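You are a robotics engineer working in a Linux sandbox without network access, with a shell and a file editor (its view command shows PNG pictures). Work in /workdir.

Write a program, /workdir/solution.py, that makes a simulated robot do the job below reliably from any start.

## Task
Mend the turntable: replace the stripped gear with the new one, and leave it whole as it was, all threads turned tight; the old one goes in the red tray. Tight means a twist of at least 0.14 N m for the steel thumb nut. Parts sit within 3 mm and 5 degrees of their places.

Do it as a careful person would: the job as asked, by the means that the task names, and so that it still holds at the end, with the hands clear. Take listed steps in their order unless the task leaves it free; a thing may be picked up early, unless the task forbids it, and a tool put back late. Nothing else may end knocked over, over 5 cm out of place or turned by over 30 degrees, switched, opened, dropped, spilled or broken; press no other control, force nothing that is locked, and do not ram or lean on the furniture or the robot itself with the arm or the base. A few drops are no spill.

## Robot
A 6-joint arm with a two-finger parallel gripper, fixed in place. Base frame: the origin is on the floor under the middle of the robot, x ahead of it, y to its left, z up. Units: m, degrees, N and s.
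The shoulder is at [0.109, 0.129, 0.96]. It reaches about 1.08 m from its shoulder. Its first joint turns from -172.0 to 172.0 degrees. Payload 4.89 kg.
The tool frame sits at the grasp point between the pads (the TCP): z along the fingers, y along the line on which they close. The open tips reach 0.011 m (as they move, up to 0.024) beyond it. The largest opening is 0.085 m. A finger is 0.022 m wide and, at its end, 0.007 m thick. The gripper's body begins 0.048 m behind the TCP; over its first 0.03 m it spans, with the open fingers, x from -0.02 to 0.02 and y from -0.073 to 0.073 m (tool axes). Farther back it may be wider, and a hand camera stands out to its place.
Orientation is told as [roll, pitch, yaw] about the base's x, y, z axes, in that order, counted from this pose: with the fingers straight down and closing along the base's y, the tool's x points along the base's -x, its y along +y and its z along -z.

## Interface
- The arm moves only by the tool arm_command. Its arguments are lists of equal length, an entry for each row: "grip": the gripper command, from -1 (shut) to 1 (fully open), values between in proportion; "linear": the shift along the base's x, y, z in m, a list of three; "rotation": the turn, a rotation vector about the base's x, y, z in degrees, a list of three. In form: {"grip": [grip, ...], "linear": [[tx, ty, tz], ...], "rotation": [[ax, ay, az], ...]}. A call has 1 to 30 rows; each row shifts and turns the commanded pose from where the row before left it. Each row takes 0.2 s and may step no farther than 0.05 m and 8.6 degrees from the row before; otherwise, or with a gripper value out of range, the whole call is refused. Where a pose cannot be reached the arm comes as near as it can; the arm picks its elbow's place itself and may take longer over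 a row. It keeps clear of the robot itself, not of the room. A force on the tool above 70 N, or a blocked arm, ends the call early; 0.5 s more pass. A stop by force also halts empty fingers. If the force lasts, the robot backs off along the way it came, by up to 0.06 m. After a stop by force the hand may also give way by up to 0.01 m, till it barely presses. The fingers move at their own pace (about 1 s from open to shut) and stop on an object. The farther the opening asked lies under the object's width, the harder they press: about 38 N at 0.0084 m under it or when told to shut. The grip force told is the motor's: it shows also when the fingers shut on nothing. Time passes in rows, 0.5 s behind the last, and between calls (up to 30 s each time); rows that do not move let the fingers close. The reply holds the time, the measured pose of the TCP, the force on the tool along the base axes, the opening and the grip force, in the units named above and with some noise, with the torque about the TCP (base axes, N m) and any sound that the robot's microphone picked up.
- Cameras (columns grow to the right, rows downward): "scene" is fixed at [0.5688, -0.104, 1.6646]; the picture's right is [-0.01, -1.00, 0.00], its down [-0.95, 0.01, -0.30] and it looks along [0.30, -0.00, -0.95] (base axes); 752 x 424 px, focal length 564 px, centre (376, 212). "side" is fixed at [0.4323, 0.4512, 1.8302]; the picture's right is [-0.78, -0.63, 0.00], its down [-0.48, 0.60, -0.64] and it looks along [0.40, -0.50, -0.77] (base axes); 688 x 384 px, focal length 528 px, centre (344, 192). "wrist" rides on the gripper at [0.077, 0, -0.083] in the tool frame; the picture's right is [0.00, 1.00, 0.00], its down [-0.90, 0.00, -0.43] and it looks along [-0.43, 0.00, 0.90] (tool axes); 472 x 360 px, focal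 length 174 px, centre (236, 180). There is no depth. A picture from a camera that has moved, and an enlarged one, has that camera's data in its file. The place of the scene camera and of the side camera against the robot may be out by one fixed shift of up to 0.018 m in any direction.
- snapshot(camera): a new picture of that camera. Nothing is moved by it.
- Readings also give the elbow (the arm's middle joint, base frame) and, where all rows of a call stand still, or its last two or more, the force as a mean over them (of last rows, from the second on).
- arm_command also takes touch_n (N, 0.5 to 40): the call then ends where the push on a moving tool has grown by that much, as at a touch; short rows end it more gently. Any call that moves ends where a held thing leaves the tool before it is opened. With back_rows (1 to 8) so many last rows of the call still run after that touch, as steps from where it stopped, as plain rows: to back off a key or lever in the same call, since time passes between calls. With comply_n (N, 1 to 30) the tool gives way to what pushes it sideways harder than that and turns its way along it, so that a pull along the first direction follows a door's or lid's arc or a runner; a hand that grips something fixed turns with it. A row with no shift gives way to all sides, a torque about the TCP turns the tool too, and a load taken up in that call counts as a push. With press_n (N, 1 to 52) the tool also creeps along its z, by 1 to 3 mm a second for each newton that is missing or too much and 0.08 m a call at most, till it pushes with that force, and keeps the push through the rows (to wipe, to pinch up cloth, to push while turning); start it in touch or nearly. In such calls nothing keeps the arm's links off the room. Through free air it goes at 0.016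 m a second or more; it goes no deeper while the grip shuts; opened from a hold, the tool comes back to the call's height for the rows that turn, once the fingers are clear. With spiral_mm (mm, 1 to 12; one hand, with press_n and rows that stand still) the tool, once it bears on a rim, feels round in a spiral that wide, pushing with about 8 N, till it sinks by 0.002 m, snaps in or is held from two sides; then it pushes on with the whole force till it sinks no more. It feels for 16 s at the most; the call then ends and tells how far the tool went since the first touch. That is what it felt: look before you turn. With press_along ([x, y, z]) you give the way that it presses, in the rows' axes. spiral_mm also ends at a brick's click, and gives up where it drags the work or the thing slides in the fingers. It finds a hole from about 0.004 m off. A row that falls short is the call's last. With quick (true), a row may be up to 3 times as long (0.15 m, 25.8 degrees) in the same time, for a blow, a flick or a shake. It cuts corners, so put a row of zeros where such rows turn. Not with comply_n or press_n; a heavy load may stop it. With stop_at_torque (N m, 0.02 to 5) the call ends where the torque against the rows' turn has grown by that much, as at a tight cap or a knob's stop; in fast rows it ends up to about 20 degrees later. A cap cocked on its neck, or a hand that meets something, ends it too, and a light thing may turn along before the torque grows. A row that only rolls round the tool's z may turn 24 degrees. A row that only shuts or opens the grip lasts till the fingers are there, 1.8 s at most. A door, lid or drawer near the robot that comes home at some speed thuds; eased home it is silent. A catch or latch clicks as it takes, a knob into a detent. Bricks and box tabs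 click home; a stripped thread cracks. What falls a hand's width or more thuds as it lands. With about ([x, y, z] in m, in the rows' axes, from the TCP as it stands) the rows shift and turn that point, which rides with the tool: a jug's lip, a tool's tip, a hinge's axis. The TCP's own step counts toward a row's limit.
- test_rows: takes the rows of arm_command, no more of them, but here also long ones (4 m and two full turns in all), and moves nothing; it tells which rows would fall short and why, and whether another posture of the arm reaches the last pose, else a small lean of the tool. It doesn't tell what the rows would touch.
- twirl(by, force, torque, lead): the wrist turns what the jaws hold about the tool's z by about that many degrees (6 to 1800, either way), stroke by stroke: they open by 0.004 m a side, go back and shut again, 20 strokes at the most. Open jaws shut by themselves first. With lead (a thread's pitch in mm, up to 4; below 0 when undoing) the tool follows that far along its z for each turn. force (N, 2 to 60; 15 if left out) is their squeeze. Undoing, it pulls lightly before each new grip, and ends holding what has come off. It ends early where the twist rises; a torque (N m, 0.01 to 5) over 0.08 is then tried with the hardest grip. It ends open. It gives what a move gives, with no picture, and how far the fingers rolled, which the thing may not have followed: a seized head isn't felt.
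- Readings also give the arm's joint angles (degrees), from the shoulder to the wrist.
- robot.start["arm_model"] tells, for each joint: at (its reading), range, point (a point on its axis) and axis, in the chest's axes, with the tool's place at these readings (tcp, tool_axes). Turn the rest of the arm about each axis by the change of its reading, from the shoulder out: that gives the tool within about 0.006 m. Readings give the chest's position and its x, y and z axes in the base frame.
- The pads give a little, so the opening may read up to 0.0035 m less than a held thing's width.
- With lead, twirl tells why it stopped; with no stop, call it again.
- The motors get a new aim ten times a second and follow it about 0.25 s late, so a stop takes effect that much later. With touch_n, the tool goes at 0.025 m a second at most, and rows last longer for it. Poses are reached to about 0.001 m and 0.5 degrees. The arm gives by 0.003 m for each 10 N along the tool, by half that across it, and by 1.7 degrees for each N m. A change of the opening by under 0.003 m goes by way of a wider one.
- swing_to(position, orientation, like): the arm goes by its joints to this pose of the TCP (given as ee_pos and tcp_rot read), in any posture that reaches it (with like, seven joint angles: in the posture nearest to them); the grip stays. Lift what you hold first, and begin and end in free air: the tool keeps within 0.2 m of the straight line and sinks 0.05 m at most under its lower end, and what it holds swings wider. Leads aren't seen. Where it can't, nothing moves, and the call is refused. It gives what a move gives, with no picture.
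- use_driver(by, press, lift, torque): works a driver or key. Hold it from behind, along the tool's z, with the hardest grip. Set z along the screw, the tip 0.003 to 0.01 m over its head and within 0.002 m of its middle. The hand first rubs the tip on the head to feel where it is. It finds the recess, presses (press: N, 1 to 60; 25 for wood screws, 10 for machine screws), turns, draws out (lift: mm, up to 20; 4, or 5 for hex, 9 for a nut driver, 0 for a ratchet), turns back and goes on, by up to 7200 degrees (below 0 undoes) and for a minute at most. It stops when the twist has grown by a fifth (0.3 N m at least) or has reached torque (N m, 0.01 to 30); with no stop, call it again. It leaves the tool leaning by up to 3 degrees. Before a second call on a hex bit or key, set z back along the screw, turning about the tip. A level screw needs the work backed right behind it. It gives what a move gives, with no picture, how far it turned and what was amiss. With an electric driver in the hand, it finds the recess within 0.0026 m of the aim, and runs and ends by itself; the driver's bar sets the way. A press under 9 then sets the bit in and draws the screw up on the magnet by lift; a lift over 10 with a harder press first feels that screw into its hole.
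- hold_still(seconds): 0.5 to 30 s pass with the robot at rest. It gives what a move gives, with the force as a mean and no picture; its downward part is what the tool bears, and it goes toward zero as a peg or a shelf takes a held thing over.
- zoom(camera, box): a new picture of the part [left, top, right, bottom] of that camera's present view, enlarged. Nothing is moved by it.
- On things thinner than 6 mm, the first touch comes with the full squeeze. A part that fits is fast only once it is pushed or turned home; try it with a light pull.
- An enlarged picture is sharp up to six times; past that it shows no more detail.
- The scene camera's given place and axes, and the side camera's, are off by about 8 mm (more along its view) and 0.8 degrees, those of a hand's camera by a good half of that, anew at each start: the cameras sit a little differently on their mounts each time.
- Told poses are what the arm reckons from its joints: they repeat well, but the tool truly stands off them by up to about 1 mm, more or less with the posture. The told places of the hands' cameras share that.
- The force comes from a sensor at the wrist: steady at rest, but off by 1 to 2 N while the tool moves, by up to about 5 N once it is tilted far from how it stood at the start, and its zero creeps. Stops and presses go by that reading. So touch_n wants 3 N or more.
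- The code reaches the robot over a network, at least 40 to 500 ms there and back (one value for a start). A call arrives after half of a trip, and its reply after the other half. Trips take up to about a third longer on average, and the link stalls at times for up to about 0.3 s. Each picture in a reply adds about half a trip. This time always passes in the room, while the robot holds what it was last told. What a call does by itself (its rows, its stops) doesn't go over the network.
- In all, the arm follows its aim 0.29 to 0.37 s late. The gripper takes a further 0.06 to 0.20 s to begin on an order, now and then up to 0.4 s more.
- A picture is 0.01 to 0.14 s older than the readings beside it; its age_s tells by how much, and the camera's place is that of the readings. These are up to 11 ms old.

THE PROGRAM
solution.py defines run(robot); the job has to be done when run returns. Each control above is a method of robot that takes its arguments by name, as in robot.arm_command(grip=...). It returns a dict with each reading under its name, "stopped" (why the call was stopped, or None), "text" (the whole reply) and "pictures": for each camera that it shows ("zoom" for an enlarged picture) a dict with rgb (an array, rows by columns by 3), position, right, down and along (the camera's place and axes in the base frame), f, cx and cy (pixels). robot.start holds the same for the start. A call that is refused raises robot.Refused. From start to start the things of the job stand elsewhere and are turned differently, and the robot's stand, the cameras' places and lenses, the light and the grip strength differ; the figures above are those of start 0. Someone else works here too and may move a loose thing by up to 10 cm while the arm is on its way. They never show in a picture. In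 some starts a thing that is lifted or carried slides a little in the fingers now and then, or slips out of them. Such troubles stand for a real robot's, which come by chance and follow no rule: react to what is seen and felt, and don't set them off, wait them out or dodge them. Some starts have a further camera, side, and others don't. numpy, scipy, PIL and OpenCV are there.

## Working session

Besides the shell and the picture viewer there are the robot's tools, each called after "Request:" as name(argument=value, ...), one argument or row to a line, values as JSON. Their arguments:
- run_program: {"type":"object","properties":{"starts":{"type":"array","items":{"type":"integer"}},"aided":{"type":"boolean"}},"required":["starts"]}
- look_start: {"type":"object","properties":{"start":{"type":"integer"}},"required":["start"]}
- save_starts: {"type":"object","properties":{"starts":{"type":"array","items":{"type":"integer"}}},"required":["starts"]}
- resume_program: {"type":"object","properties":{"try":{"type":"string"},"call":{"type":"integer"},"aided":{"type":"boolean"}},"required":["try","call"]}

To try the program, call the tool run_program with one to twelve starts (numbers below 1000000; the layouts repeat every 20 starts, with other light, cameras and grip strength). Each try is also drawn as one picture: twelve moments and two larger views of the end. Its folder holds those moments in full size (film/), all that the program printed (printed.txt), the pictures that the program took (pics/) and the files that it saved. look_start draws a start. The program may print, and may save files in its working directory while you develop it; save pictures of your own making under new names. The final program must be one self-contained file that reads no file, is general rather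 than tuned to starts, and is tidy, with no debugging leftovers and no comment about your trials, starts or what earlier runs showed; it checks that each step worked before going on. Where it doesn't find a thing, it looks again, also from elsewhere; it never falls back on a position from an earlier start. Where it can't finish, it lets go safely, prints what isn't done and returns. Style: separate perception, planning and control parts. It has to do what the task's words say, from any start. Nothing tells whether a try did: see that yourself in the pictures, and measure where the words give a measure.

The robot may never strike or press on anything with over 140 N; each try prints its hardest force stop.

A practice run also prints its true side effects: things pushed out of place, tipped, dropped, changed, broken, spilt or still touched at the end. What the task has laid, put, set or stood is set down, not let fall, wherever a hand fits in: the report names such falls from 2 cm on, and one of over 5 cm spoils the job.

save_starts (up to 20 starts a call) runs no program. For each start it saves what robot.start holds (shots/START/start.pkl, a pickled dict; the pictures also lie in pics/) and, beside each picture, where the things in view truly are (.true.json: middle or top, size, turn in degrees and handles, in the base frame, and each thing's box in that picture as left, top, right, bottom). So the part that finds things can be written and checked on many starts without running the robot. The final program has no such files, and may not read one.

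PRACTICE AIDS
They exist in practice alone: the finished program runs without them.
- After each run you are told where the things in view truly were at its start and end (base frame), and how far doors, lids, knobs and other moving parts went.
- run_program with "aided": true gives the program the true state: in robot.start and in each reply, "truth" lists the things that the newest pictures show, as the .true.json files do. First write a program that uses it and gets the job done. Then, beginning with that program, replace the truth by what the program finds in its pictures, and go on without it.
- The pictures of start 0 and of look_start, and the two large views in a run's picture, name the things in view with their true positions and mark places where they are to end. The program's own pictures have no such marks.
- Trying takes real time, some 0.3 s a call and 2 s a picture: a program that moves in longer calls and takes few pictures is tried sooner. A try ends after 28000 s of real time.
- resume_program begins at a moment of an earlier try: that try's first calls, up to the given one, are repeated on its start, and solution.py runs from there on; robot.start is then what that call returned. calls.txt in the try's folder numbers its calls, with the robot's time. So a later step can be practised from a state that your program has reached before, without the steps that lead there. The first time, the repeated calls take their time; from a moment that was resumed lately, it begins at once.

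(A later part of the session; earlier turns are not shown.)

```bash
cd /workdir; cat dev/src/6_job.py
```

```text
# ---------------------------------------------------------------- job

MOST_ATTEMPTS, MOST_MOVES, MOST_STRETCHES = 9, 7, 12
LEAST_EVIDENCE = 1.3
OVERVIEW_HEIGHT, SEARCH_HEIGHT = 0.26, 0.18
CAP_HEIGHT = MOTOR.seat.at[2] + MOTOR.shape.size[2]

# The tool's yaw, and the motor's cap in the tool frame, for the pictures that show how the camera is mounted.
MOUNT_VIEWS = ((0, (0.04, 0.06, 0.10)), (90, (0, -0.06, 0.05)), (90, (0.07, 0.03, 0.05)), (0, (0, 0, 0.045)),
               (-90, (0.07, -0.05, 0.06)), (-90, (-0.01, 0.05, 0.10)), (-150, (0, 0, 0.05)))


def close_height(thing):
    """The TCP's height for a close look; the fingers clear the thing even if it has landed on the base."""
    return HOVER + max(10 * MM, thing.shape.size[2] - 30 * MM)


class Lookout:
    """Takes the hand's camera round, to make the map of the bench and to keep it true."""

    def __init__(self, robot, arm):
        self.robot, self.arm = robot, arm
        self.eye, self.reach, self.bench = Eye(robot, arm), Reach(robot.start), None

    def planner(self, thing=None):
        return Planner(self.bench, self.reach, thing)

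    def travel(self, tool, opening=None):
        """Takes the empty hand up from the bench, and only then changes its opening and goes over to a pose."""
        arm, planner = self.arm, self.planner()
        clear = max(min(tool.at[2], self.bench.z + HOVER), planner.route(arm.aim, tool, arm.outline())[0].at[2])
        if clear > arm.aim.at[2] + 5 * MM:
            arm.go(Pose(at_height(arm.aim.at, clear), arm.aim.axes))
        if opening is not None:
            arm.set_jaws(opening)
        arm.go(*planner.route(arm.aim, tool, arm.outline()), tool)

    def view_from(self, tool, points=None, opening=None):
        self.travel(tool, opening)
        return self.eye.view(points)

    def overview(self, point, aside):
        return self.view_from(fingers_down(point + (0, aside, OVERVIEW_HEIGHT), 0))

    def survey(self):
        """Finds the turntable, measures the camera's mount and the bench's height, and maps the bench."""
        self._find_turntable()
        bench, turntable = self.bench, self.bench.model(BASE)
        cap = bench.pose_of(MOTOR).out(UP * MOTOR.shape.size[2])
        shots = [self._shoot_cap(cap, *view) for view in MOUNT_VIEWS]
        self.eye.mount, cap, error = solve_mount(shots, CAMERA_MOUNT, cap)
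        if error > 1.5 * MM:
            raise Setback("the pictures of the motor's cap do not agree")
        bench.poses[BASE] = bench.poses[BASE].shifted(cap - bench.pose_of(MOTOR).out(UP * MOTOR.shape.size[2]))
        bench.z = bench.poses[BASE].at[2]
        views = [self.overview(bench.poses[BASE].at, aside) for aside in (-0.27, -0.09, 0.09, 0.27)]
        bench.poses[BASE] = fit(turntable, bench.poses[BASE], views, slack=ON_A_LEVEL).pose
        for thing in (TRAY, REST, NEW_GEAR):
            self._spot(thing, views)
        bench.map_unknown(views)
        bench.set_height(self._touch_bench())
        self.eye.mount, _, _ = solve_mount(shots, CAMERA_MOUNT, cap, bench.z + CAP_HEIGHT)

    def _find_turntable(self):
        for aside in (0.09, 0.2, 0.3):
            guesses = [sighting for camera in self.robot.start['pictures'] for sighting in
                       spot_turntable(View(self.robot.snapshot(camera=camera)['pictures'][camera]))]
            ahead = Pose(at_height(self.arm.aim.at + (0.2, 0, 0), BENCH_HEIGHT))
            self.bench = Bench(best_of(guesses).pose if guesses else ahead)
            point = at_height(self.bench.poses[BASE].at - (0.08, 0, 0), max(self.bench.z, BENCH_HEIGHT))
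            views = [self.overview(point, side * aside) for side in (1, -1)]
            sightings = [fit(TURNTABLE_OUTLINE, sighting.pose, views, slack=UPRIGHT, reach=25 * MM)
                         for view in views for sighting in spot_turntable(view)[:2]]
            if sightings and best_of(sightings).share > 0.36:
                self.bench = Bench(best_of(sightings).pose)
                return
        raise Trouble('the turntable was not found')

    def _shoot_cap(self, cap, yaw, offset):
        tool = fingers_down(cap, yaw)
        self.travel(Pose(tool.out(-np.array(offset)), tool.axes))
        return self.eye.shoot(cap + grid(25 * MM, 25 * MM))

    def _spot(self, thing, views):
        """Maps a thing that stands somewhere on the bench; one that does not show is searched for later."""
        bench = self.bench
        patches = [(middle, half_side, (0.0,)) for middle, half_side, _ in
                   bench.patches(thing, bench.poses[BASE].at, 0.42, 70 * MM)]
        sightings = search(thing, views, patches, screens=bench.solids(), slack=ON_A_LEVEL, step=4 * MM)
        sightings = [sighting for sighting in sightings
                     if sighting.share > 0.8 * thing.least_share and bench.has_room_for(thing, sighting.pose)]
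        if sightings:
            bench.poses[thing] = max(sightings, key=lambda sighting: (
                sighting.evidence - apart(sighting.pose.at, bench.poses[BASE].at) / 0.15)).pose

    def _touch_bench(self):
        """The bench's height, felt with the finger tips on a bare spot beside the turntable."""
        planner = self.planner()
        spots = planner.free_spots((70 * MM, 50 * MM), self.bench.poses[BASE].at)
        if not spots:
            raise Setback('no bare bench shows')
        self.travel(fingers_down(spots[0] + UP * HOVER, planner.usual_yaw), PEEPING_WIDTH)
        miss = self.arm.set_down(spots[0] + UP * tip_reach(self.arm.width), doubt=25 * MM)
        self.arm.go(self.arm.aim.shifted(UP * 40 * MM))
        if abs(miss) > 23 * MM:
            raise Setback('the bench is not felt where it is seen')
        return self.bench.z + miss + TIPS_GIVE

    def confirm(self, thing):
        """Looks from here whether the thing is where the map has it, and refines the map; else strikes it off."""
        bench = self.bench
        if thing in bench.mounted:
            self.confirm(BASE)
        model, pose = bench.model(thing), bench.pose_of(thing)
        view = self.eye.view(surroundings(model, pose, 20 * MM))
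        sighting = look_up(model, pose, view, bench.solids(thing))
        shift, spin = apart(sighting.pose.at, pose.at), abs(wrap(sighting.pose.yaw - pose.yaw))
        most_shift, most_spin = (3 * MM, 3 if thing.long else 8) if thing in bench.mounted else (6 * MM, 10)
        if sighting.share < model.least_share or shift > most_shift or spin > most_spin:
            bench.strike_off(thing)
            raise Setback(f'the {thing.name} is not where it was')
        from_above = unit(view.camera.at - pose.at)[2] > math.cos(math.radians(50))
        if thing not in bench.mounted and from_above:
            bench.poses[thing] = sighting.pose

    def find(self, thing):
        """Searches for a thing that is not on the map, then checks those beside it, which it may have knocked."""
        bench = self.bench
        if not self._search(thing, MOST_STRETCHES):
            raise Trouble(f'the {thing.name} was not found')
        points = bench.pose_of(thing).out(thing.shape.points)
        for other, pose in list(bench.poses.items()):
            if other is not thing and other.shape.gap_to(pose.into(points)).min() < 50 * MM:
                with contextlib.suppress(Setback):
                    self.inspect(other)
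                if bench.lacks(other) and not self._search(other, 1):
                    bench.enter(other, pose)

    def inspect(self, thing):
        """Goes over a thing to confirm it."""
        model = self.bench.model(thing)
        points = self.bench.pose_of(thing).out(model.shape.corners)
        for tool in self.planner().viewpoints(points, close_height(model), 1):
            self.travel(tool, PEEPING_WIDTH)
            self.confirm(thing)

    def _search(self, thing, stretches):
        """Looks where the thing last was, then in so many stretches of bench, farther and farther from there."""
        former = self.bench.missing.get(thing, self.bench.poses[BASE])
        if thing in self.bench.missing and self._study(thing, former, former):
            return True
        return any(self._study(thing, sighting.pose, former)
                   for centre in self.planner(thing).search_places(former.at)[:stretches]
                   for sighting in self._scan(thing, centre))

    def _views_of(self, thing, points, height):
        tools, known = self.planner(thing).viewpoints(points, height, 3), self.bench.solids(thing)
        return [self.view_from(tool, points, PEEPING_WIDTH).overlook(known) for tool in tools], known

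    def _scan(self, thing, centre):
        """The few likeliest sightings round a place."""
        bench, model = self.bench, self.bench.model(thing)
        views, known = self._views_of(thing, centre + grid(SEARCH_RADIUS, SEARCH_RADIUS), SEARCH_HEIGHT)
        if len(views) < 2:
            return []
        sightings = search(model, views, bench.patches(thing, centre, SEARCH_RADIUS), model.tilts, known,
                           step=max(3 * MM, model.shape.radius / 15), tries=24)
        sightings = [sighting for sighting in sightings
                     if sighting.share > 0.6 * model.least_share and bench.has_room_for(thing, sighting.pose)]
        return distinct(model, sightings)[:3]

    def _study(self, thing, guess, former):
        """Looks closely from three sides; if the thing is near the guessed pose, puts it on the map."""
        bench, model = self.bench, self.bench.model(thing)
        views, known = self._views_of(thing, surroundings(model, guess, 25 * MM), close_height(model))
        if len(views) < 2:
            return False
        patches = bench.patches(thing, guess.out(model.shape.middle), 0.0, 24 * MM)
        sightings = [fit(model, guess, views, known), *search(model, views, patches, model.tilts, known)]
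        sightings = [sighting for sighting in sightings if sighting.share > model.least_share
                     and sighting.evidence > LEAST_EVIDENCE and bench.has_room_for(thing, sighting.pose)]
        if not sightings:
            return False
        pose = best_of(sightings).pose
        if thing in NUTS:
            pose = fit(thing, right_way_round(thing, pose, views, known), views, known).pose
        bench.enter(thing, turned_like(thing, pose, former))
        return True


@dataclass
class Place:
    """Where a part is to stand: in the frame of its host, or in the robot's if that is None."""
    host: Thing
    pose: Pose
    period: float       # the turns about the upright that are as good; 0 for any


class Mender:
    """Takes the turntable apart and builds it up again, one checked transfer at a time."""

    def __init__(self, robot):
        self.arm = Arm(robot)
        self.lookout = Lookout(robot, self.arm)
        self.home, self.tight = self.arm.tool, set()
        self.steps = [
            ('surveying the bench', self._prepare),
            *[(f'taking off the {part.name}', functools.partial(self._bring, part, False)) for part in TAKING_APART],
            *[(f'fitting the {part.name}', functools.partial(self._bring, part, True)) for part in BUILDING_UP],
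            ('checking the tray', self._check_tray)]

    @property
    def bench(self):
        return self.lookout.bench

    def mend(self):
        while self.steps:
            self._persist(*self.steps[0])
            self.steps.pop(0)

    def withdraw(self):
        """Sets down whatever is still held, and takes the hand away."""
        if self.bench is None:
            return
        for step in (self._set_aside, self._let_go, lambda: self.lookout.travel(self.home)):
            with contextlib.suppress(Setback, Trouble):
                step()

    @staticmethod
    def _persist(task, attempt):
        for _ in range(MOST_ATTEMPTS):
            try:
                return attempt()
            except Setback as setback:
                print(f'{task}: {setback}; trying again')
        raise Trouble(f'{task} failed {MOST_ATTEMPTS} times')

    def _prepare(self):
        self.lookout.survey()
        for part in sorted(set(TAKING_APART) - {MOTOR, OLD_GEAR}, key=lambda part: (-part.shape.radius, part.name)):
            self.bench.reserved[part] = self.lookout.planner(part).parking_place(self.bench.pose_of(part).at)

    def _check_tray(self):
        self._bring(OLD_GEAR, False)
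        self.lookout.inspect(OLD_GEAR)

    def _bring(self, part, fitting):
        """One attempt to get a part on to its seat, or else to the place where it is kept."""
        try:
            self._set_aside()
            for _ in range(MOST_MOVES):
                place = self._seat(part) if fitting else self._keeping_place(part)
                for thing in (BASE, place.host, part):
                    if thing is not None and self.bench.lacks(thing):
                        self.lookout.find(thing)
                if self._has_arrived(part, place):
                    return
                self._transfer(part, place)
            raise Setback('it does not stay where it is put')
        except Dropped as dropped:
            self.bench.missing[part] = dropped.pose
            raise

    def _has_arrived(self, part, place):
        bench = self.bench
        if place.host is BASE:
            return part in bench.mounted and (part not in NUTS or part in self.tight)
        if part in bench.mounted or not bench.stands(part, bench.poses[part]):
            return False
        return place.host is None or apart(bench.poses[part].at, bench.poses[place.host].at) < 25 * MM

    @staticmethod
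    def _seat(part):
        raised = part.seat.shifted(UP * THREAD_LENGTH) if part in NUTS else part.seat
        return Place(BASE, raised, 360 if part.long else part.period)

    def _keeping_place(self, part):
        if part is MOTOR:
            return Place(REST, Pose(UP * MOTOR_IN_REST), part.period)
        if part is OLD_GEAR:
            return Place(TRAY, Pose(UP * TRAY_FLOOR), 0)
        return self._parking_place(part, self.bench.reserved.get(part, self.arm.tool).at)

    def _parking_place(self, part, near):
        self.bench.reserved[part] = self.lookout.planner(part).parking_place(near)
        return Place(None, self.bench.reserved[part], 180 if part.long else part.period)

    def _pose_of(self, place):
        return place.pose if place.host is None else self.bench.poses[place.host] @ place.pose

    def _place_on(self, host, pose):
        return Place(host, pose if host is None else self.bench.poses[host].inverse() @ pose, 0)

    def _transfer(self, part, place):
        """Moves the part to the place, and looks whether it stays there."""
        bench, planner = self.bench, self.lookout.planner(part)
        pose, transfer = bench.pose_of(part), None
        if part in bench.mounted or bench.stands(part, pose):
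            pitch = MOST_PITCH if part not in NUTS and not part.long else 0
            transfer = planner.transfer(pose, planner.turnings(self._pose_of(place), place.period), pitch)
        if transfer is None:
            return self._remedy(part, planner.remedy(pose))
        place = self._place_on(place.host, transfer.target)
        self._pick(part, transfer)
        tool = self._deliver(part, place)
        bench.enter(part, bench.poses[BASE] @ part.seat if place.host is BASE else self._pose_of(place))
        self.lookout.travel(self._hover(tool))
        self.lookout.confirm(part)

    def _remedy(self, part, plan):
        """Brings a part that lies awkwardly a step nearer to standing free; it then has to be found anew."""
        arm, bench = self.arm, self.bench
        if plan is None:
            bench.strike_off(part)
            bench.thwarted.clear()
            raise Setback('it lies where the hand cannot take it')
        if isinstance(plan, Transfer):
            self._pick(part, plan)
            self._deliver(part, self._place_on(None, plan.target))
            return
        self.lookout.travel(self._hover(plan.tool), part.tip_span)
        self.lookout.confirm(part)
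        bench.strike_off(part)
        if abs(arm.set_down(plan.tool.at)) > 9 * MM:
            raise Setback('the finger tips do not feel it')
        arm.drag(plan.shift)
        bench.missing[part] = bench.missing[part].shifted(plan.shift)

    def _hover(self, tool):
        """The pose from which the tool comes straight to this one, square to the line on which it closes."""
        way = unit(UP - tool.axes[:, 1] * tool.axes[2, 1])
        return tool.shifted(way * max(self.bench.z + HOVER - tool.at[2], 45 * MM))

    def _pick(self, part, transfer):
        arm, bench, lookout, in_tool = self.arm, self.bench, self.lookout, transfer.grip
        lookout.travel(self._hover(transfer.pick), transfer.width + FINGER_SPARE)
        lookout.confirm(part)
        pose = bench.pose_of(part)
        tool, threaded = pose @ in_tool.inverse(), part in NUTS and bench.stud_under(pose) is not None
        arm.go(self._hover(tool))
        if threaded:
            arm.wind_up(1)
        loose = part not in bench.mounted and not threaded
        bench.thwarted += [tool] if loose else []
        if arm.feel_to(tool.at):
            bench.strike_off(part)
            raise Setback('the fingers met something on the way to it')
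        if loose and lean_of(tool) < MOST_PITCH + 1:
            lookout.confirm(part)
            pose = bench.poses[part]
            arm.go(pose @ in_tool.inverse())
        bench.strike_off(part)
        if threaded:
            self.tight.discard(part)
            arm.unscrew(part, bench.stud_under(pose).out(UP * THREAD_LENGTH) + tool.at - pose.at)
            arm.take(part, in_tool)
        else:
            arm.shut()
            if abs(arm.width - transfer.width) > (4 if pose.tilt < 1 else 8) * MM:
                arm.open(max(arm.width, transfer.width) + FINGER_SPARE)
                raise Setback('the fingers did not close on it')
            x, _, z = arm.tool.into(pose.at)
            arm.take(part, Pose((x, in_tool.at[1], z), in_tool.axes))
        bench.thwarted.clear()

    def _carry(self, tool):
        """Lifts the load, with a feel for anything that holds it back, and takes it over the tool's pose."""
        arm = self.arm
        start, route = arm.aim, self.lookout.planner(arm.load).route(arm.aim, tool, arm.outline())
        if route[0].at[2] > start.at[2] + MM and not arm.lift_to(route[0].at):
            arm.feel_to(start.at, force=12)
            self._let_go()
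            raise Setback('it sticks on the way up')
        arm.go(*route[1:])

    def _deliver(self, part, place):
        """Takes the load to the place, fits it or sets it down, and lifts the hand; gives the tool's pose there."""
        arm, bench, lookout = self.arm, self.bench, self.lookout
        tool = self._pose_of(place) @ arm.grip.inverse()
        if place.host is BASE and part is PLATE:    # it would hide the base, so it waits beside it for the look
            tool = tool.shifted(-math.copysign(75 * MM, tool.axes[0, 1]) * tool.axes[:, 1])
        self._carry(tool)
        if place.host is not None:
            lookout.confirm(place.host)
            self._carry(self._pose_of(place) @ arm.grip.inverse())
        self._check_grip(place)
        target = self._pose_of(place)
        tool = target @ arm.grip.inverse()
        arm.go(Pose(at_height(tool.at, arm.aim.at[2]), tool.axes))
        bench.missing[part] = target
        if place.host is BASE:
            self._fit(part, tool)
        else:
            self._put(part, tool)
        arm.go(Pose(self._hover(tool).at, arm.aim.axes))
        return tool

    def _check_grip(self, place):
        """Looks whether the load has slid: then it is not fitted, and a loose one goes nowhere but on the bench."""
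        arm = self.arm
        if arm.loose:
            return
        former, seen = arm.grip, check_grip(arm.load, arm.grip, self.lookout.eye.view_of_load())
        arm.grip, arm.loose = seen or former, seen is None
        if arm.loose or (seen is not former and place.host is BASE):
            raise Setback('it has slid in the fingers')

    def _put(self, part, tool):
        arm = self.arm
        short = arm.set_down(tool.at)
        if short > 5 * MM and not arm.loose:
            self.bench.block(tool.at, part.shape.radius)
            if short > 20 * MM:
                arm.loose = True
                raise Setback('something is in its way')
        arm.open(arm.width + FINGER_SPARE)

    def _fit(self, part, tool):
        arm = self.arm
        if part in NUTS:
            arm.wind_up(-1)
            tool, weight = Pose(tool.at, arm.aim.axes), arm.weigh()
        arm.feel_to(tool.at + UP * (part.entry + 4 * MM))
        if not arm.insert(tool):
            raise Setback('it does not go home')
        if part in NUTS:
            arm.screw_down(part, tool.at, weight)
            if arm.tighten():
                self.tight.add(part)
        arm.open(part.width + FINGER_SPARE)

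    def _set_aside(self):
        """Sets down a part that is still in the hand after a setback."""
        arm, part = self.arm, self.arm.load
        if part is None:
            return
        planner = self.lookout.planner(part)
        for place in ([] if arm.loose else [self._keeping_place(part)]) + [self._parking_place(part, arm.tool.at)]:
            if place.host is None or not self.bench.lacks(place.host):
                targets = planner.turnings(self._pose_of(place), place.period)
                _, target = planner.best_target(arm.grip, arm.width, targets)
                if target is not None:
                    self._deliver(part, self._place_on(place.host, target))
                    return
        self._let_go()

    def _let_go(self):
        """Opens the fingers; what they hold is first lowered till it bears on something."""
        arm, part = self.arm, self.arm.load
        if part is not None:
            arm.set_down(arm.aim.at - UP * (part.shape.lowest(arm.aim @ arm.grip) - self.bench.z))
            self.bench.missing[part] = arm.tool @ arm.grip
        arm.open(arm.width + FINGER_SPARE)


def run(robot):
    mender = Mender(robot)
    try:
        mender.mend()
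        print('The turntable is mended, and the stripped gear is in the red tray.')
    except (Trouble, robot.Refused) as trouble:
        print(f'Stopped: {trouble}. Not done: {"; ".join(task for task, _ in mender.steps)}.')
    with contextlib.suppress(robot.Refused):
        mender.withdraw()
```

```bash
cd /workdir; cat dev/src/4_planning.py
```

```text
# ---------------------------------------------------------------- planning

MAP_CELLS = 1100
FINGER_SPARE = 14 * MM      # how much wider than the part the fingers open
TIP_GAP = 1.3 * MM          # how far the finger tips stay off what lies under the gripped band
PAD_EDGE = 1.5 * MM         # the rim of a pad, which is not counted on to hold
HOVER = 125 * MM            # the TCP's height over the bench for a close look
CARRY_GAP, CARRY_FLOOR = 14 * MM, 20 * MM
MOST_LEAN, MOST_PITCH = 62.0, 25.0
FALLING_TILT = 55.0         # a long part that is let go at this tilt settles on its foot
SEARCH_RADIUS = 120 * MM
PEEPING_WIDTH = 8 * MM      # the opening at which the fingers hide little


class Bench:
    """What is where on the bench, and height maps of it with cells of 1 mm."""

    def __init__(self, base):
        self.z = base.at[2]
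        self.corner = base.at[:2] - MAP_CELLS * MM / 2
        self.poses = {BASE: base}
        self.mounted = list(TAKING_APART)
        self.missing = {}       # the things that are off the map, with their last known poses
        self.reserved = {}      # the parking place of each part
        self.thwarted = []      # tool poses at which the hand failed to take a loose part
        self.unknown = np.zeros((MAP_CELLS, MAP_CELLS), np.float32)

    def pose_of(self, thing):
        return self.poses[BASE] @ thing.seat if thing in self.mounted else self.poses.get(thing)

    def model(self, thing):
        """What to look for: the base shows with all that is mounted on it."""
        return assembly(tuple(self.mounted)) if thing is BASE else thing

    def solids(self, without=None):
        things = self.poses if without is BASE else (*self.poses, *self.mounted)
        return [(thing.shape, self.pose_of(thing)) for thing in things if thing is not without]

    def lacks(self, thing):
        return thing in self.missing or self.pose_of(thing) is None

    def strike_off(self, thing):
        """Takes a thing off the map; the base keeps its last pose there, since the seats depend on it."""
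        self.missing[thing] = self.pose_of(thing)
        self.mounted = [part for part in self.mounted if part is not thing]
        if thing is not BASE:
            self.poses.pop(thing, None)

    def enter(self, thing, pose):
        """Puts a thing on the map: squarely on its seat, its stud or its floor, if it is that near to it."""
        self.missing.pop(thing, None)
        if isinstance(thing, Part) and self._is_seated(thing, pose):
            self.mounted.append(thing)
        elif thing in NUTS and self.stud_under(pose) is not None:
            self.poses[thing] = Pose.upright(at_height(self.stud_under(pose).at, pose.at[2]), pose.yaw)
        elif self.stands(thing, pose) or not isinstance(thing, Part):
            self.poses[thing] = Pose.upright(at_height(pose.at, self._floor(thing, pose.at)), pose.yaw)
        else:
            self.poses[thing] = pose

    def _is_seated(self, part, pose):
        off = (self.poses[BASE] @ part.seat).inverse() @ pose
        askew = part.long and max(abs(wrap(off.yaw, part.period)), off.tilt) > 2.5
        return np.linalg.norm(off.at) < 2.5 * MM and off.tilt < 5 and not askew

    def stud_under(self, pose):
        """The seat of the stud that a nut at this pose sits on; None if it sits on neither."""
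        for seat in (self.poses[BASE] @ nut.seat for nut in NUTS):
            if apart(seat.at, pose.at) < 2.5 * MM and abs(seat.at[2] - pose.at[2]) < 9 * MM and pose.tilt < 12:
                return seat
        return None

    def _floor(self, thing, point):
        if isinstance(thing, Part) and TRAY in self.poses and np.abs(self.poses[TRAY].into(point)[:2]).max() < 52 * MM:
            return self.z + TRAY_FLOOR
        if thing is MOTOR and REST in self.poses and apart(point, self.poses[REST].at) < 8 * MM:
            return self.z + MOTOR_IN_REST
        return self.z

    def stands(self, thing, pose):
        """Whether it is upright on the bench, in the tray or in its rest."""
        return pose.tilt < (3 if thing.long else 8) and abs(pose.at[2] - self._floor(thing, pose.at)) < 3 * MM

    def block(self, point, radius):
        """Notes that something unknown lies there."""
        cv2.circle(self.unknown, self.cells(point).tolist(), round(radius / MM), 30 * MM, -1)

    def set_height(self, z):
        self.poses = {thing: pose.shifted(UP * (z - self.z)) for thing, pose in self.poses.items()}
        self.z = z

    def cells(self, points):
        return np.rint((points[..., :2] - self.corner) / MM).astype(np.int32).clip(0, MAP_CELLS - 1)

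    def height(self, relief, points):
        """The height that a map gives under each point."""
        cells = self.cells(points)
        return self.z + relief[cells[..., 1], cells[..., 0]]

    def relief(self, solids, margin):
        relief = np.zeros_like(self.unknown)
        for hull in sorted((pose.out(hull) for shape, pose in solids for hull in shape.hulls),
                           key=lambda hull: hull[:, 2].max()):
            cv2.fillConvexPoly(relief, cv2.convexHull(self.cells(hull)), hull[:, 2].max() - self.z)
        return widened(relief, margin)

    def map_unknown(self, views):
        """Maps how high other things may stand: space is free where bare bench shows through it."""
        ticks, levels = np.arange(2.5, MAP_CELLS, 5) * MM, np.arange(0, 0.26, 0.015)
        z, y, x = np.meshgrid(levels + self.z, ticks + self.corner[1], ticks + self.corner[0], indexing='ij')
        free = np.zeros(z.shape, bool)
        for view in views:
            bare = bare_bench(view, self.poses[BASE])
            bare |= view.covered_by(self.solids()) & ~view.covered_by(view.screens)
            pixels = view.project(np.stack([x, y, z], axis=-1))
            framed = view.frames(pixels)
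            column, row = np.rint(pixels[framed]).astype(int).T
            free[framed] |= bare[row, column]
        free[-1] = True
        heights = cv2.morphologyEx(levels[free.argmax(axis=0)].astype(np.float32), cv2.MORPH_OPEN, np.ones((2, 2)))
        self.unknown = cv2.resize(heights, self.unknown.shape, interpolation=cv2.INTER_NEAREST)

    def patches(self, thing, centre, radius, half_side=30 * MM):
        """Squares of the bench round a place, each with the heights at which the thing may rest there."""
        relief = self.relief(self.solids(thing), half_side)
        for shift in grid(radius, 2 * half_side):
            middle = at_height(centre + shift, self.z)
            if np.linalg.norm(shift) <= radius + half_side / 2:
                top = self.height(relief, middle) - self.z
                yield middle, half_side, np.linspace(0, top, math.ceil(top / (9 * MM)) + 1)

    def has_room_for(self, thing, pose):
        """Whether the thing could be there, without being inside the bench or another thing."""
        points = pose.out(thing.shape.points)
        inside = points[:, 2] < self.z - 5 * MM
        for shape, place in self.solids(thing):
            inside |= shape.gap_to(place.into(points)) < 0.8 * MM
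        return inside.mean() < 0.45


def widened(relief, margin):
    return cv2.dilate(relief, cv2.getStructuringElement(cv2.MORPH_ELLIPSE, (2 * round(margin / MM) + 1,) * 2))


class Reach:
    """Which tool poses the arm can take."""

    def __init__(self, start):
        self.shoulder = np.add(start['chest position'], start['arm_model']['point'][0])

    def heading(self, point):
        """The first joint's angle that brings the wrist to a point."""
        distance = max(apart(point, self.shoulder), WRIST_ASIDE)
        return bearing(point - self.shoulder) - math.degrees(math.asin(WRIST_ASIDE / distance))

    def wrist(self, tool):
        """The middles of the three wrist joints, from the tool back; None if the pose is out of reach."""
        last = tool.out(-UP * WRIST_TO_TCP)
        aside = turn('z', self.heading(last))[:, 1]
        link = unit(np.cross(tool.axes[:, 2], aside))
        joints = np.array([last, last - WRIST_LINK * link, last - WRIST_LINK * link - WRIST_ASIDE * aside])
        stretch = np.linalg.norm(joints[2] - self.shoulder)
        untwisted = -tool.axes[:, 0] @ link > math.cos(math.radians(166))
        return joints if 0.25 < stretch < UPPER_ARM_AND_FOREARM - 6 * MM and untwisted else None

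    def twist_and_lean(self, tool):
        """A tool's axes as a turn about the upright, within the last joint's range, and a lean after it."""
        axis = np.cross(-UP, tool.axes[:, 2])
        lean = unit(axis) * math.acos(np.clip(-tool.axes[2, 2], -1, 1))
        yaw = Pose(tool.at, Rotation.from_rotvec(-lean).as_matrix() @ tool.axes).yaw
        heading = self.heading(tool.at)
        return heading + wrap(yaw - heading), lean


def lean_of(tool):
    return 180.0 - tool.tilt


def fingers_down(at, yaw):
    return Pose(at, turn('z', yaw) @ FINGERS_DOWN)


@dataclass
class Transfer:
    """A way to move a part: where the tool takes it and how wide, how it sits in the hand, where it is to end."""
    pick: Pose
    width: float
    grip: Pose
    target: Pose
    cost: float


@dataclass
class Drag:
    """A way to slide a part over the bench: where the tool presses on it, and the shift."""
    tool: Pose
    shift: np.ndarray


class Planner:
    """Plans for moving one thing among all the others as they stand now."""

    def __init__(self, bench, reach, thing=None):
        self.bench, self.reach, self.thing = bench, reach, thing
        astray = [(other.shape, pose) for other, pose in bench.missing.items() if other is not thing]
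        self.tight = bench.relief(bench.solids(thing) + astray, 2 * MM)
        self.usual_yaw = bench.poses[BASE].yaw + 180.0

    def roomy(self):
        return widened(self.tight, 10 * MM)

    def taken(self):
        return np.maximum(self.roomy, widened(self.bench.unknown, 22 * MM))

    def depth(self, relief, points):
        """How far the points would have to rise to be clear of a height map."""
        return np.max(self.bench.height(relief, points) - points[:, 2])

    def awkwardness(self, tool, width, caution=100):
        """A cost of the hand being there, infinite if it cannot be; 'caution' weighs being in unknown space."""
        joints = self.reach.wrist(tool)
        if joints is None or self.reach.wrist(Pose(at_height(tool.at, self.bench.z + HOVER), tool.axes)) is None:
            return math.inf
        fingers = tool.out(finger_points(width))
        bulk = np.vstack([tool.out(CAMERA_BODY), joints - UP * WRIST_RADIUS])
        if self.depth(self.tight, fingers) > -0.5 * MM or self.depth(self.roomy, bulk) > -4 * MM:
            return math.inf
        points = np.vstack([fingers, bulk])
        in_unknown = np.clip(self.bench.height(self.bench.unknown, points) - points[:, 2], 0, 30 * MM) / (30 * MM)
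        near_things = self.bench.height(self.roomy, fingers) > fingers[:, 2]
        yaw, _ = self.reach.twist_and_lean(tool)
        return (caution * in_unknown.mean() + 30 * near_things.mean() + (lean_of(tool) / 20) ** 2
                + abs(wrap(yaw - self.usual_yaw)) / 60)

    def grasps(self, pose, most_pitch):
        """The (cost, tool pose) of the ways to grip the part where it is, cheapest first."""
        (frames, width, band), spins, options = self.thing.hold(pose), (0, 180), []
        if not self.thing.long:
            way = bearing(pose.axes[:, 2]) if pose.tilt > 1 else self.usual_yaw
            frames = [Pose(pose.at, turn('z', way) @ turn('y', pose.tilt))]
            spins = spins if 45 <= pose.tilt <= 135 else range(0, 360, 15)
        for frame, spin, pitch in itertools.product(frames, spins, range(-180, 180, 5)):
            axes = frame.axes @ turn('z', spin) @ turn('y', pitch) @ FINGERS_DOWN
            if abs(pitch) <= most_pitch and -axes[2, 2] > math.cos(math.radians(MOST_LEAN)):
                tool = self._grasp(frame, width, band, axes)
                if tool is not None and not self._has_failed(tool):
                    askew = 30 * apart(frame.at, pose.at) + (abs(pitch) / 4 if most_pitch < 90 else 0)
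                    options.append((self.awkwardness(tool, width) + askew, tool))
        return sorted((option for option in options if option[0] < math.inf), key=lambda option: option[0])

    def _grasp(self, frame, width, band, axes):
        """The tool with these axes, as deep round the band as there is room; None if it hardly holds."""
        (low, high), (sin, _, cos), tip = band, -frame.axes[:, 2] @ axes, tip_reach(width)
        beyond = TIP_GAP + PAD_HALF * (abs(cos) + abs(sin))
        level = low + beyond if cos > 0.3 else high - beyond if cos < -0.3 else (low + high) / 2
        tool = Pose(frame.out(UP * level) - axes[:, 2] * (tip - PAD_HALF), axes)
        tool = tool.shifted(UP * max(0.0, self.depth(self.tight, tool.out(finger_points(width))) + MM))
        x, y, z = tool.into(frame.out(np.outer(np.arange(low, high, 0.5 * MM), UP))).T
        between_pads = (np.abs(x) < PAD_HALF - PAD_EDGE) & (z < tip - PAD_EDGE) & (z > tip - 35 * MM)
        return tool if between_pads.sum() * 0.5 * MM >= 3 * MM and abs(y[0]) < FINGER_SPARE / 4 else None

    def _has_failed(self, tool):
        return any(np.linalg.norm(tool.at - other.at) < 15 * MM and angle_of(tool.axes.T @ other.axes) < 22
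                   for other in self.bench.thwarted)

    def transfer(self, pose, targets, most_pitch):
        """The cheapest way from a pose to one of the (cost, pose) targets; None if there is none."""
        best, (_, width, _) = None, self.thing.hold(pose)
        for cost, pick in self.grasps(pose, most_pitch) if targets else ():
            grip = pick.inverse() @ pose
            extra, target = self.best_target(grip, width, targets, best.cost - cost if best else math.inf)
            if target is not None:
                best = Transfer(pick, width, grip, target, cost + extra)
        return best

    def best_target(self, grip, width, targets, limit=math.inf):
        """The cost and the pose of the cheapest target for a part held so; no pose if none is under the limit."""
        best = None
        for cost, target in targets:
            tool = target @ grip.inverse()
            if cost < limit and lean_of(tool) <= MOST_LEAN:
                cost += self.awkwardness(tool, width)
                if cost < limit:
                    best, limit = target, cost
        return limit, best

    def turnings(self, place, period):
        """A place turned about the upright by all multiples of the period, with a cost for the turn."""
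        turns = sorted(wrap(np.arange(0, 360, period or 15)), key=abs)
        return [(abs(angle) / 45, Pose(place.at, turn('z', angle) @ place.axes)) for angle in turns]

    def free_spots(self, size, near, sparing=()):
        """Bare places in reach for a rectangle that lies along the base, nearest first."""
        bench, base = self.bench, self.bench.poses[BASE]
        taken = np.maximum(self.taken, bench.relief(sparing, 12 * MM))
        along, across = (np.linspace(-side / 2, side / 2, math.ceil(side / (8 * MM)) + 1) for side in size)
        footprint = np.array(list(itertools.product(along, across, [0.0]))) @ base.axes.T
        spots = at_height(base.at, bench.z) + grid(0.42, 10 * MM) @ base.axes.T
        spots = spots[np.all(bench.height(taken, spots[:, None] + footprint) <= bench.z + MM, axis=1)]
        spots = [spot for spot in spots if self.reach.wrist(fingers_down(spot + UP * 0.17, self.usual_yaw)) is not None]
        return sorted(spots, key=lambda spot: apart(spot, near))

    def parking_place(self, near):
        """An upright place with room for the part and the fingers round it; if it can be, none kept for another."""
        size = self.thing.shape.size[:2]
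        kept = [(part.shape, pose) for part, pose in self.bench.reserved.items() if part is not self.thing]
        spots = self.free_spots(size + (10 * MM, 50 * MM), near, kept) or self.free_spots(size + (0, 30 * MM), near)
        if not spots:
            raise Trouble(f'there is no free place on the bench for the {self.thing.name}')
        return Pose(spots[0], self.bench.poses[BASE].axes)

    def remedy(self, pose):
        """A transfer or a drag that brings a fallen or hemmed-in part a step nearer to standing free; else None."""
        part = self.thing
        if pose.tilt < 45 and not part.on_edge(pose):
            places = self.turnings(self.parking_place(pose.at), 180 if part.long else 0)
            return self.transfer(pose, places, MOST_PITCH) or self._drag(pose) or self.transfer(pose, places, MOST_LEAN)
        spots = self._scattered(self.free_spots((25 * MM, 25 * MM), pose.out(part.shape.middle)))
        return self._turn_over(pose, spots) or self._lay_ready(pose, spots) or self._drag(pose)

    def _turn_over(self, pose, spots):
        """Stands a lying part up, or turns one that is upside down half of the way."""
        part = self.thing
        tilt = FALLING_TILT if part.on_edge(pose) else 0.0 if pose.tilt < 135 else part.lying
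        targets = self._restings(pose, spots, range(0, 360, 30), tilt)
        return self.transfer(pose, [(10 * apart(spot, pose.at), target) for spot, target in targets], 180)

    def _lay_ready(self, pose, spots):
        """Moves the part, lying as it is, to where the hand has the most room to turn it over."""
        tilt, targets = 180.0 if pose.tilt >= 135 else self.thing.lying, []
        same_all_round = tilt == 180 and not self.thing.long
        for spot, target in self._restings(pose, spots, [0] if same_all_round else range(-135, 180, 45), tilt):
            next_step = self._turn_over(target, [spot])
            if next_step:
                targets += [(3 * next_step.cost + cost, turned) for cost, turned in
                            self.turnings(target, 30 if same_all_round else 360)]
        return self.transfer(pose, sorted(targets, key=lambda target: target[0]), 180)

    def _restings(self, pose, spots, yaws, tilt):
        """The (spot, pose) where the part has room, tilted toward a yaw over the side that is down now.

        A long part that is upside down can only be turned end over end.
        """
        part, shape = self.thing, self.thing.shape
        spins = [bearing(pose.axes[2] * (-1, 1, 0))]
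        if part.long:
            spins = [90 * round(spins[0] / 90)] if pose.tilt < 135 or part.on_edge(pose) else [0, 180]
        for spot, yaw, spin in itertools.product(spots, yaws, spins):
            origin = Pose(np.zeros(3), turn('z', yaw) @ turn('y', tilt) @ turn('z', spin))
            target = origin.shifted(spot - at_height(origin.out(shape.middle), shape.lowest(origin)))
            if self.bench.height(self.taken, target.out(shape.points)).max() <= self.bench.z + MM:
                yield spot, target

    @staticmethod
    def _scattered(spots, spacing=40 * MM, most=30):
        chosen = []
        for spot in spots:
            if len(chosen) < most and all(apart(spot, other) > spacing for other in chosen):
                chosen.append(spot)
        return chosen

    def _drag(self, pose):
        """The shortest clear slide over the bench to where the part can be gripped."""
        part, bench = self.thing, self.bench
        relief, points = np.maximum(self.tight, bench.unknown), pose.out(part.shape.points)
        points = points[bench.height(relief, points) < points[:, 2] + 2 * MM]
        settles = pose.tilt < (FALLING_TILT + 10 if part.long else 45)
        flat, most_pitch = (Pose.upright(pose.at, pose.yaw), 0) if settles else (pose, 180)
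        flat = flat.shifted(UP * (bench.z - part.shape.lowest(flat)))
        for distance, heading in itertools.product(np.arange(25, 170, 15) * MM, self.usual_yaw + np.arange(0, 360, 15)):
            shift = distance * turn('z', heading)[:, 0]
            way = np.linspace(np.zeros(3), shift, math.ceil(distance / (4 * MM)))
            nearly = flat.shifted(0.65 * shift)
            if (self.depth(relief, np.vstack(way[:, None] + points)) < 2 * MM
                    and self.depth(self.tight, nearly.out(part.shape.points)) < MM
                    and all(self.grasps(end, most_pitch) for end in (nearly, flat.shifted(shift)))):
                tool = self._presser(pose, way[::3])
                if tool is not None:
                    return Drag(tool, shift)
        return None

    def _presser(self, pose, way):
        """The tool with its finger tips on the part, turned and leaning so that it can go all the way."""
        part, points, tools = self.thing, pose.out(self.thing.shape.points), []
        middle = pose.out(part.shape.middle)
        outward = unit(np.cross(middle - self.reach.shoulder, UP))
        for spin, lean in itertools.product(range(0, 360, 180 if part.long else 30), (0, 15, 30)):
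            tips = fingers_down(middle, bearing(pose.axes[:, 0]) + 90 + spin)
            under = np.all(np.abs(tips.into(points)[:, :2]) < (PAD_HALF, part.tip_span / 2 + 7 * MM), axis=1)
            tips = tips.moved(UP * (points[under, 2].max() - middle[2]), lean * outward)
            tools.append(Pose(tips.out(-UP * tip_reach(part.tip_span)), tips.axes))
        costs = [max(self.awkwardness(tool.shifted(shift), part.tip_span) for shift in way) for tool in tools]
        return tools[np.argmin(costs)] if min(costs) < math.inf else None

    def search_places(self, near):
        """The middles of the stretches of bench in which to search, nearest first."""
        bench = self.bench
        places = sorted(at_height(near, bench.z) + grid(0.54, 1.5 * SEARCH_RADIUS), key=lambda place: apart(place, near))
        return [place for place in places
                if np.mean(bench.height(bench.unknown, place + grid(0.09, 0.01)) <= bench.z) > 0.15]

    def viewpoints(self, points, height, count):
        """Tool poses, turned well apart, from which the hand's camera sees the points."""
        middle = at_height(points.mean(axis=0), max(self.bench.z + height, points[:, 2].max() + 45 * MM))
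        inward = unit(at_height(self.reach.shoulder - middle, 0))
        options = []
        for yaw, back in itertools.product(self.usual_yaw + np.arange(0, 360, 30), np.arange(0, 0.2, 0.03)):
            tool = fingers_down(middle + back * inward, yaw)
            hidden = hand(PEEPING_WIDTH).hides(tool.into(points), CAMERA_MOUNT.at).mean()
            options.append((self.awkwardness(tool, PEEPING_WIDTH, caution=5000) + 100 * back + 12 * hidden, yaw, tool))
        chosen = []
        for cost, yaw, tool in sorted(options, key=lambda option: option[0]):
            if cost < math.inf and all(abs(wrap(yaw - tool.yaw)) > 75 for tool in chosen):
                chosen.append(tool)
        return chosen[:count]

    def route(self, start, end, points):
        """Tool poses from one to another that keep the points, which ride with the tool, over everything."""
        (yaw, lean), (end_yaw, end_lean) = self.reach.twist_and_lean(start), self.reach.twist_and_lean(end)
        turning = abs(end_yaw - yaw) + math.degrees(np.linalg.norm(end_lean - lean))
        count = math.ceil(max(apart(start.at, end.at) / (22 * MM), turning / 8.2, 1))
        poses = [Pose(start.at + share * (end.at - start.at),
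                      Rotation.from_rotvec(lean + share * (end_lean - lean)).as_matrix()
                      @ turn('z', yaw + share * (end_yaw - yaw)) @ FINGERS_DOWN)
                 for share in np.linspace(0, 1, count + 1)]
        others = np.clip(self.bench.unknown, CARRY_FLOOR, 45 * MM)
        relief = widened(np.maximum(self.tight, others), 12 * MM)
        least = [pose.at[2] + self.depth(relief, pose.out(points)) + CARRY_GAP for pose in poses]
        least = maximum_filter1d(least, 3)
        heights = np.minimum(np.maximum.accumulate(least), np.maximum.accumulate(least[::-1])[::-1])
        return [Pose(at_height(pose.at, max(pose.at[2], z)), pose.axes) for pose, z in zip(poses, heights)]


@functools.lru_cache(maxsize=None)
def finger_points(width):
    """Points of the gripper, both shut on a part this wide and open round it."""
    return np.vstack([hand(width).points, hand(min(width + FINGER_SPARE, FULL_OPENING)).points])
```

```bash
cd /workdir; cat dev/ll.sh; cat dev/debug_drop.py; ls runs/021_start103; for s in 103 107; do echo == $s; grep -v '^      #' runs/021_start$s/log.txt | tail -25 | cut -c1-220; done
```

```text
#!/bin/bash
# dev/ll.sh run from-pattern lines [calls]
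awk -v p="$2" 'index($0,p){f=1} f{print}' /workdir/runs/$1/log.txt | { [ -n "$4" ] && cat || grep -v '^      #'; } | sed -e 's/  */ /g' -e "s/the commanded pose is now the measured one//" -e "s/the force on the tool changed by as much as was asked/touch/" | cut -c1-${W:-190} | head -$3

# ---- practice only: lets go of loads at random points of the way
import zlib
def _arm_drop(m, part, t):
    rng = G.setdefault('rng', np.random.default_rng(zlib.crc32(m.lookout.robot.start['pictures']['scene']['rgb'].tobytes())))
    first = G['tag'] not in G.setdefault('tasks', set()); G['tasks'].add(G['tag'])
    G['drop'] = first and rng.random() < DROP_SHARE.get(part.name, 0.3)
DROP_SHARE = {'motor': .5, 'bearing plate': .5, 'brass gear': .5, 'deck': .4, 'index disc': .2}
wrapm(Mender, '_pick', before=_arm_drop)
_go0 = Arm.go
def _go(arm, *poses):
    if arm.load is not None and G.get('drop') and len(poses) > 1:
        G['drop'] = False; k = G['rng'].uniform(0, len(poses)); path = [arm.aim, *poses]; a, b = path[int(k)], path[int(k) + 1]
        _go0(arm, *path[1:int(k) + 1], Pose(a.at + (k % 1) * (b.at - a.at), a.axes))
        part, pose = arm.load, arm.tool @ arm.grip
        log('  DROP', part.name, G['mender'].bench.poses[BASE].into(pose.at) * 1e3, '#', G['n'])
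        arm.open(arm.width + 8 * MM); arm.stay(4); arm.set_jaws(0.0)
        raise Dropped(pose)
    _go0(arm, *poses)
Arm.go = _go
calls.txt
film
film.png
log.txt
pics
pics.pkl
printed.txt
solution.py
unknown.npz
== 103
      [955.3 114.9 746.1] tilt 108 yaw -56 share 0.17 n 82 | true-est [-231.2 -280.1   33.9] yaw -0.0 tilt 80/108
  search[228] stripped gear 10s 
      [790.8 342.2 743.2] tilt 9 yaw -257 share 0.19 n 59 | true-est [ -48.5 -535.5   -1.8] yaw -0.0 tilt 80/9 
      [736.6 123.6 743.6] tilt 105 yaw -61 share 0.11 n 30 | true-est [ -10.7 -287.2   35. ] yaw 0.0 tilt 80/105 
      [862.3 284.4 764. ] tilt 109 yaw -177 share 0.14 n 69 | true-est [ -94.  -471.5   16.6] yaw 0.0 tilt 80/109
  search[231] stripped gear 8s 
      [ 930.2 -435.9  767.9] tilt 113 yaw 84 share 0.28 n 49 | true-est [-193.6  219.5   14.8] yaw -0.0 tilt 80/113 
      [ 958.9 -171.5  771.7] tilt 113 yaw -12 share 0.22 n 60 | true-est [-245.9  -11.7   11. ] yaw 0.0 tilt 80/113 
      [ 928.9 -348.4  774. ] tilt 116 yaw -268 share 0.21 n 103 | true-est [-188.6  132.5   10.2] yaw -0.0 tilt 80/116
  search[234] stripped gear 1s 
      [ 936.5 -390.8  762.9] tilt 116 yaw -172 share 0.21 n 87 | true-est [-169.8  205.8   21.1] yaw -0.0 tilt 80/116 
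      [ 905.9 -417.5  755.8] tilt 110 yaw 29 share 0.16 n 76 | true-est [-190.5  214.5   25.3] yaw 0.0 tilt 80/110 
      [ 916.2 -418.7  744. ] tilt 13 yaw -129 share 0.13 n 114 | true-est [-171.6  234.6   -2.3] yaw -0.0 tilt 80/13
  search[237] stripped gear 1s 
      [1023.2 -159.   783.6] tilt 118 yaw -179 share 0.23 n 76 | true-est [-256.8  -29.1    1.7] yaw 0.0 tilt 80/118 
      [ 966.  -172.1  739. ] tilt 15 yaw -256 share 0.22 n 117 | true-est [-222.3  -23.8    3.1] yaw -0.0 tilt 80/15
  search[240] stripped gear 1s 
      [ 921.6 -349.8  771.8] tilt 117 yaw -270 share 0.20 n 100 | true-est [-181.4  134.1   12.8] yaw 0.0 tilt 80/117 
      [ 941.7 -352.   765.4] tilt 110 yaw -270 share 0.16 n 101 | true-est [-202.   134.7   15.6] yaw -0.0 tilt 80/110 
      [ 899.2 -337.1  775.9] tilt 114 yaw -21 share 0.12 n 94 | true-est [-184.8  157.8    7.3] yaw -0.0 tilt 80/114
  search[243] stripped gear 9s 
      [684.4 260.6 755.8] tilt 121 yaw -180 share 0.06 n 9 | true-est [  81.4 -449.6   30.4] yaw 0.0 tilt 80/121 
      [625.8 359.2 757.8] tilt 114 yaw -81 share 0.05 n 9 | true-est [ 110.2 -521.1   25.5] yaw 0.0 tilt 80/114 
      [677.9 210.7 767. ] tilt 120 yaw -182 share 0.13 n 25 | true-est [  88.  -399.8   19.2] yaw 0.0 tilt 80/120
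== end 1826.8 318.53458718
== 107
  search[151] new gear 8s 
      [966.6 393.1 760.7] tilt 114 yaw -34 share 0.22 n 40 | true-est [-109.3 -370.6   41.3] yaw -0.0 tilt 52/114 
      [888.9 472.2 744. ] tilt 14 yaw -103 share 0.20 n 94 | true-est [  -6.8 -458.1   16.9] yaw 0.0 tilt 52/14 
      [804.8 470.3 744.6] tilt 29 yaw 82 share 0.20 n 103 | true-est [  72.  -477.5   19.2] yaw 0.0 tilt 52/29
  search[154] new gear 1s 
      [970.8 390.  752.8] tilt 120 yaw 34 share 0.18 n 78 | true-est [-111.7 -398.5   52.2] yaw 0.0 tilt 52/120 
      [997.2 364.1 775.1] tilt 115 yaw -181 share 0.17 n 99 | true-est [ -90.1 -357.5   27.8] yaw -0.0 tilt 52/115
  search[157] new gear 1s 
      [888.1 471.1 739. ] tilt 17 yaw -76 share 0.19 n 108 | true-est [ -11.8 -456.4   22.2] yaw 0.0 tilt 52/17
  search[160] new gear 9s 
      [ 853.  -269.3  796.8] tilt 114 yaw -193 share 0.37 n 4 | true-est [ 53.8 270.1   5.2] yaw 0.0 tilt 52/114 
      [ 694.6 -319.1  765. ] tilt 115 yaw -90 share 0.25 n 96 | true-est [185.6 353.3  37.7] yaw 0.0 tilt 52/115 
      [ 739.5 -318.6  763.9] tilt 115 yaw -90 share 0.23 n 98 | true-est [140.4 352.9  38.7] yaw 0.0 tilt 52/115
  search[163] new gear 2s 
      [ 854.2 -308.7  745.8] tilt 102 yaw 89 share 0.30 n 94 | true-est [ 25.5 286.4  50.7] yaw 0.0 tilt 52/102 
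      [ 851.9 -261.2  760.7] tilt 111 yaw -181 share 0.12 n 64 | true-est [ 56.2 267.4  39.8] yaw 0.0 tilt 52/111 
      [ 820.5 -233.9  783.2] tilt 115 yaw -25 share 0.09 n 71 | true-est [ 35.  253.   19.3] yaw 0.0 tilt 52/115
  search[166] new gear 1s 
      [ 715.1 -363.9  767.3] tilt 111 yaw -269 share 0.25 n 98 | true-est [165.5 343.   33.7] yaw 0.0 tilt 52/111 
      [ 690.6 -317.4  765.9] tilt 111 yaw -90 share 0.21 n 97 | true-est [189.6 352.3  35.1] yaw -0.0 tilt 52/111
  search[169] new gear 1s 
      [ 729.  -316.6  766. ] tilt 110 yaw -89 share 0.20 n 96 | true-est [150.7 351.9  34.1] yaw -0.0 tilt 52/110 
      [ 759.9 -317.8  769.8] tilt 109 yaw -92 share 0.19 n 99 | true-est [120.7 353.2  29.9] yaw -0.0 tilt 52/109 
      [ 713.4 -363.6  752. ] tilt 19 yaw -69 share 0.12 n 104 | true-est [162.3 379.5   9.7] yaw -0.0 tilt 52/19
== end 1462.6 251.892440127
```

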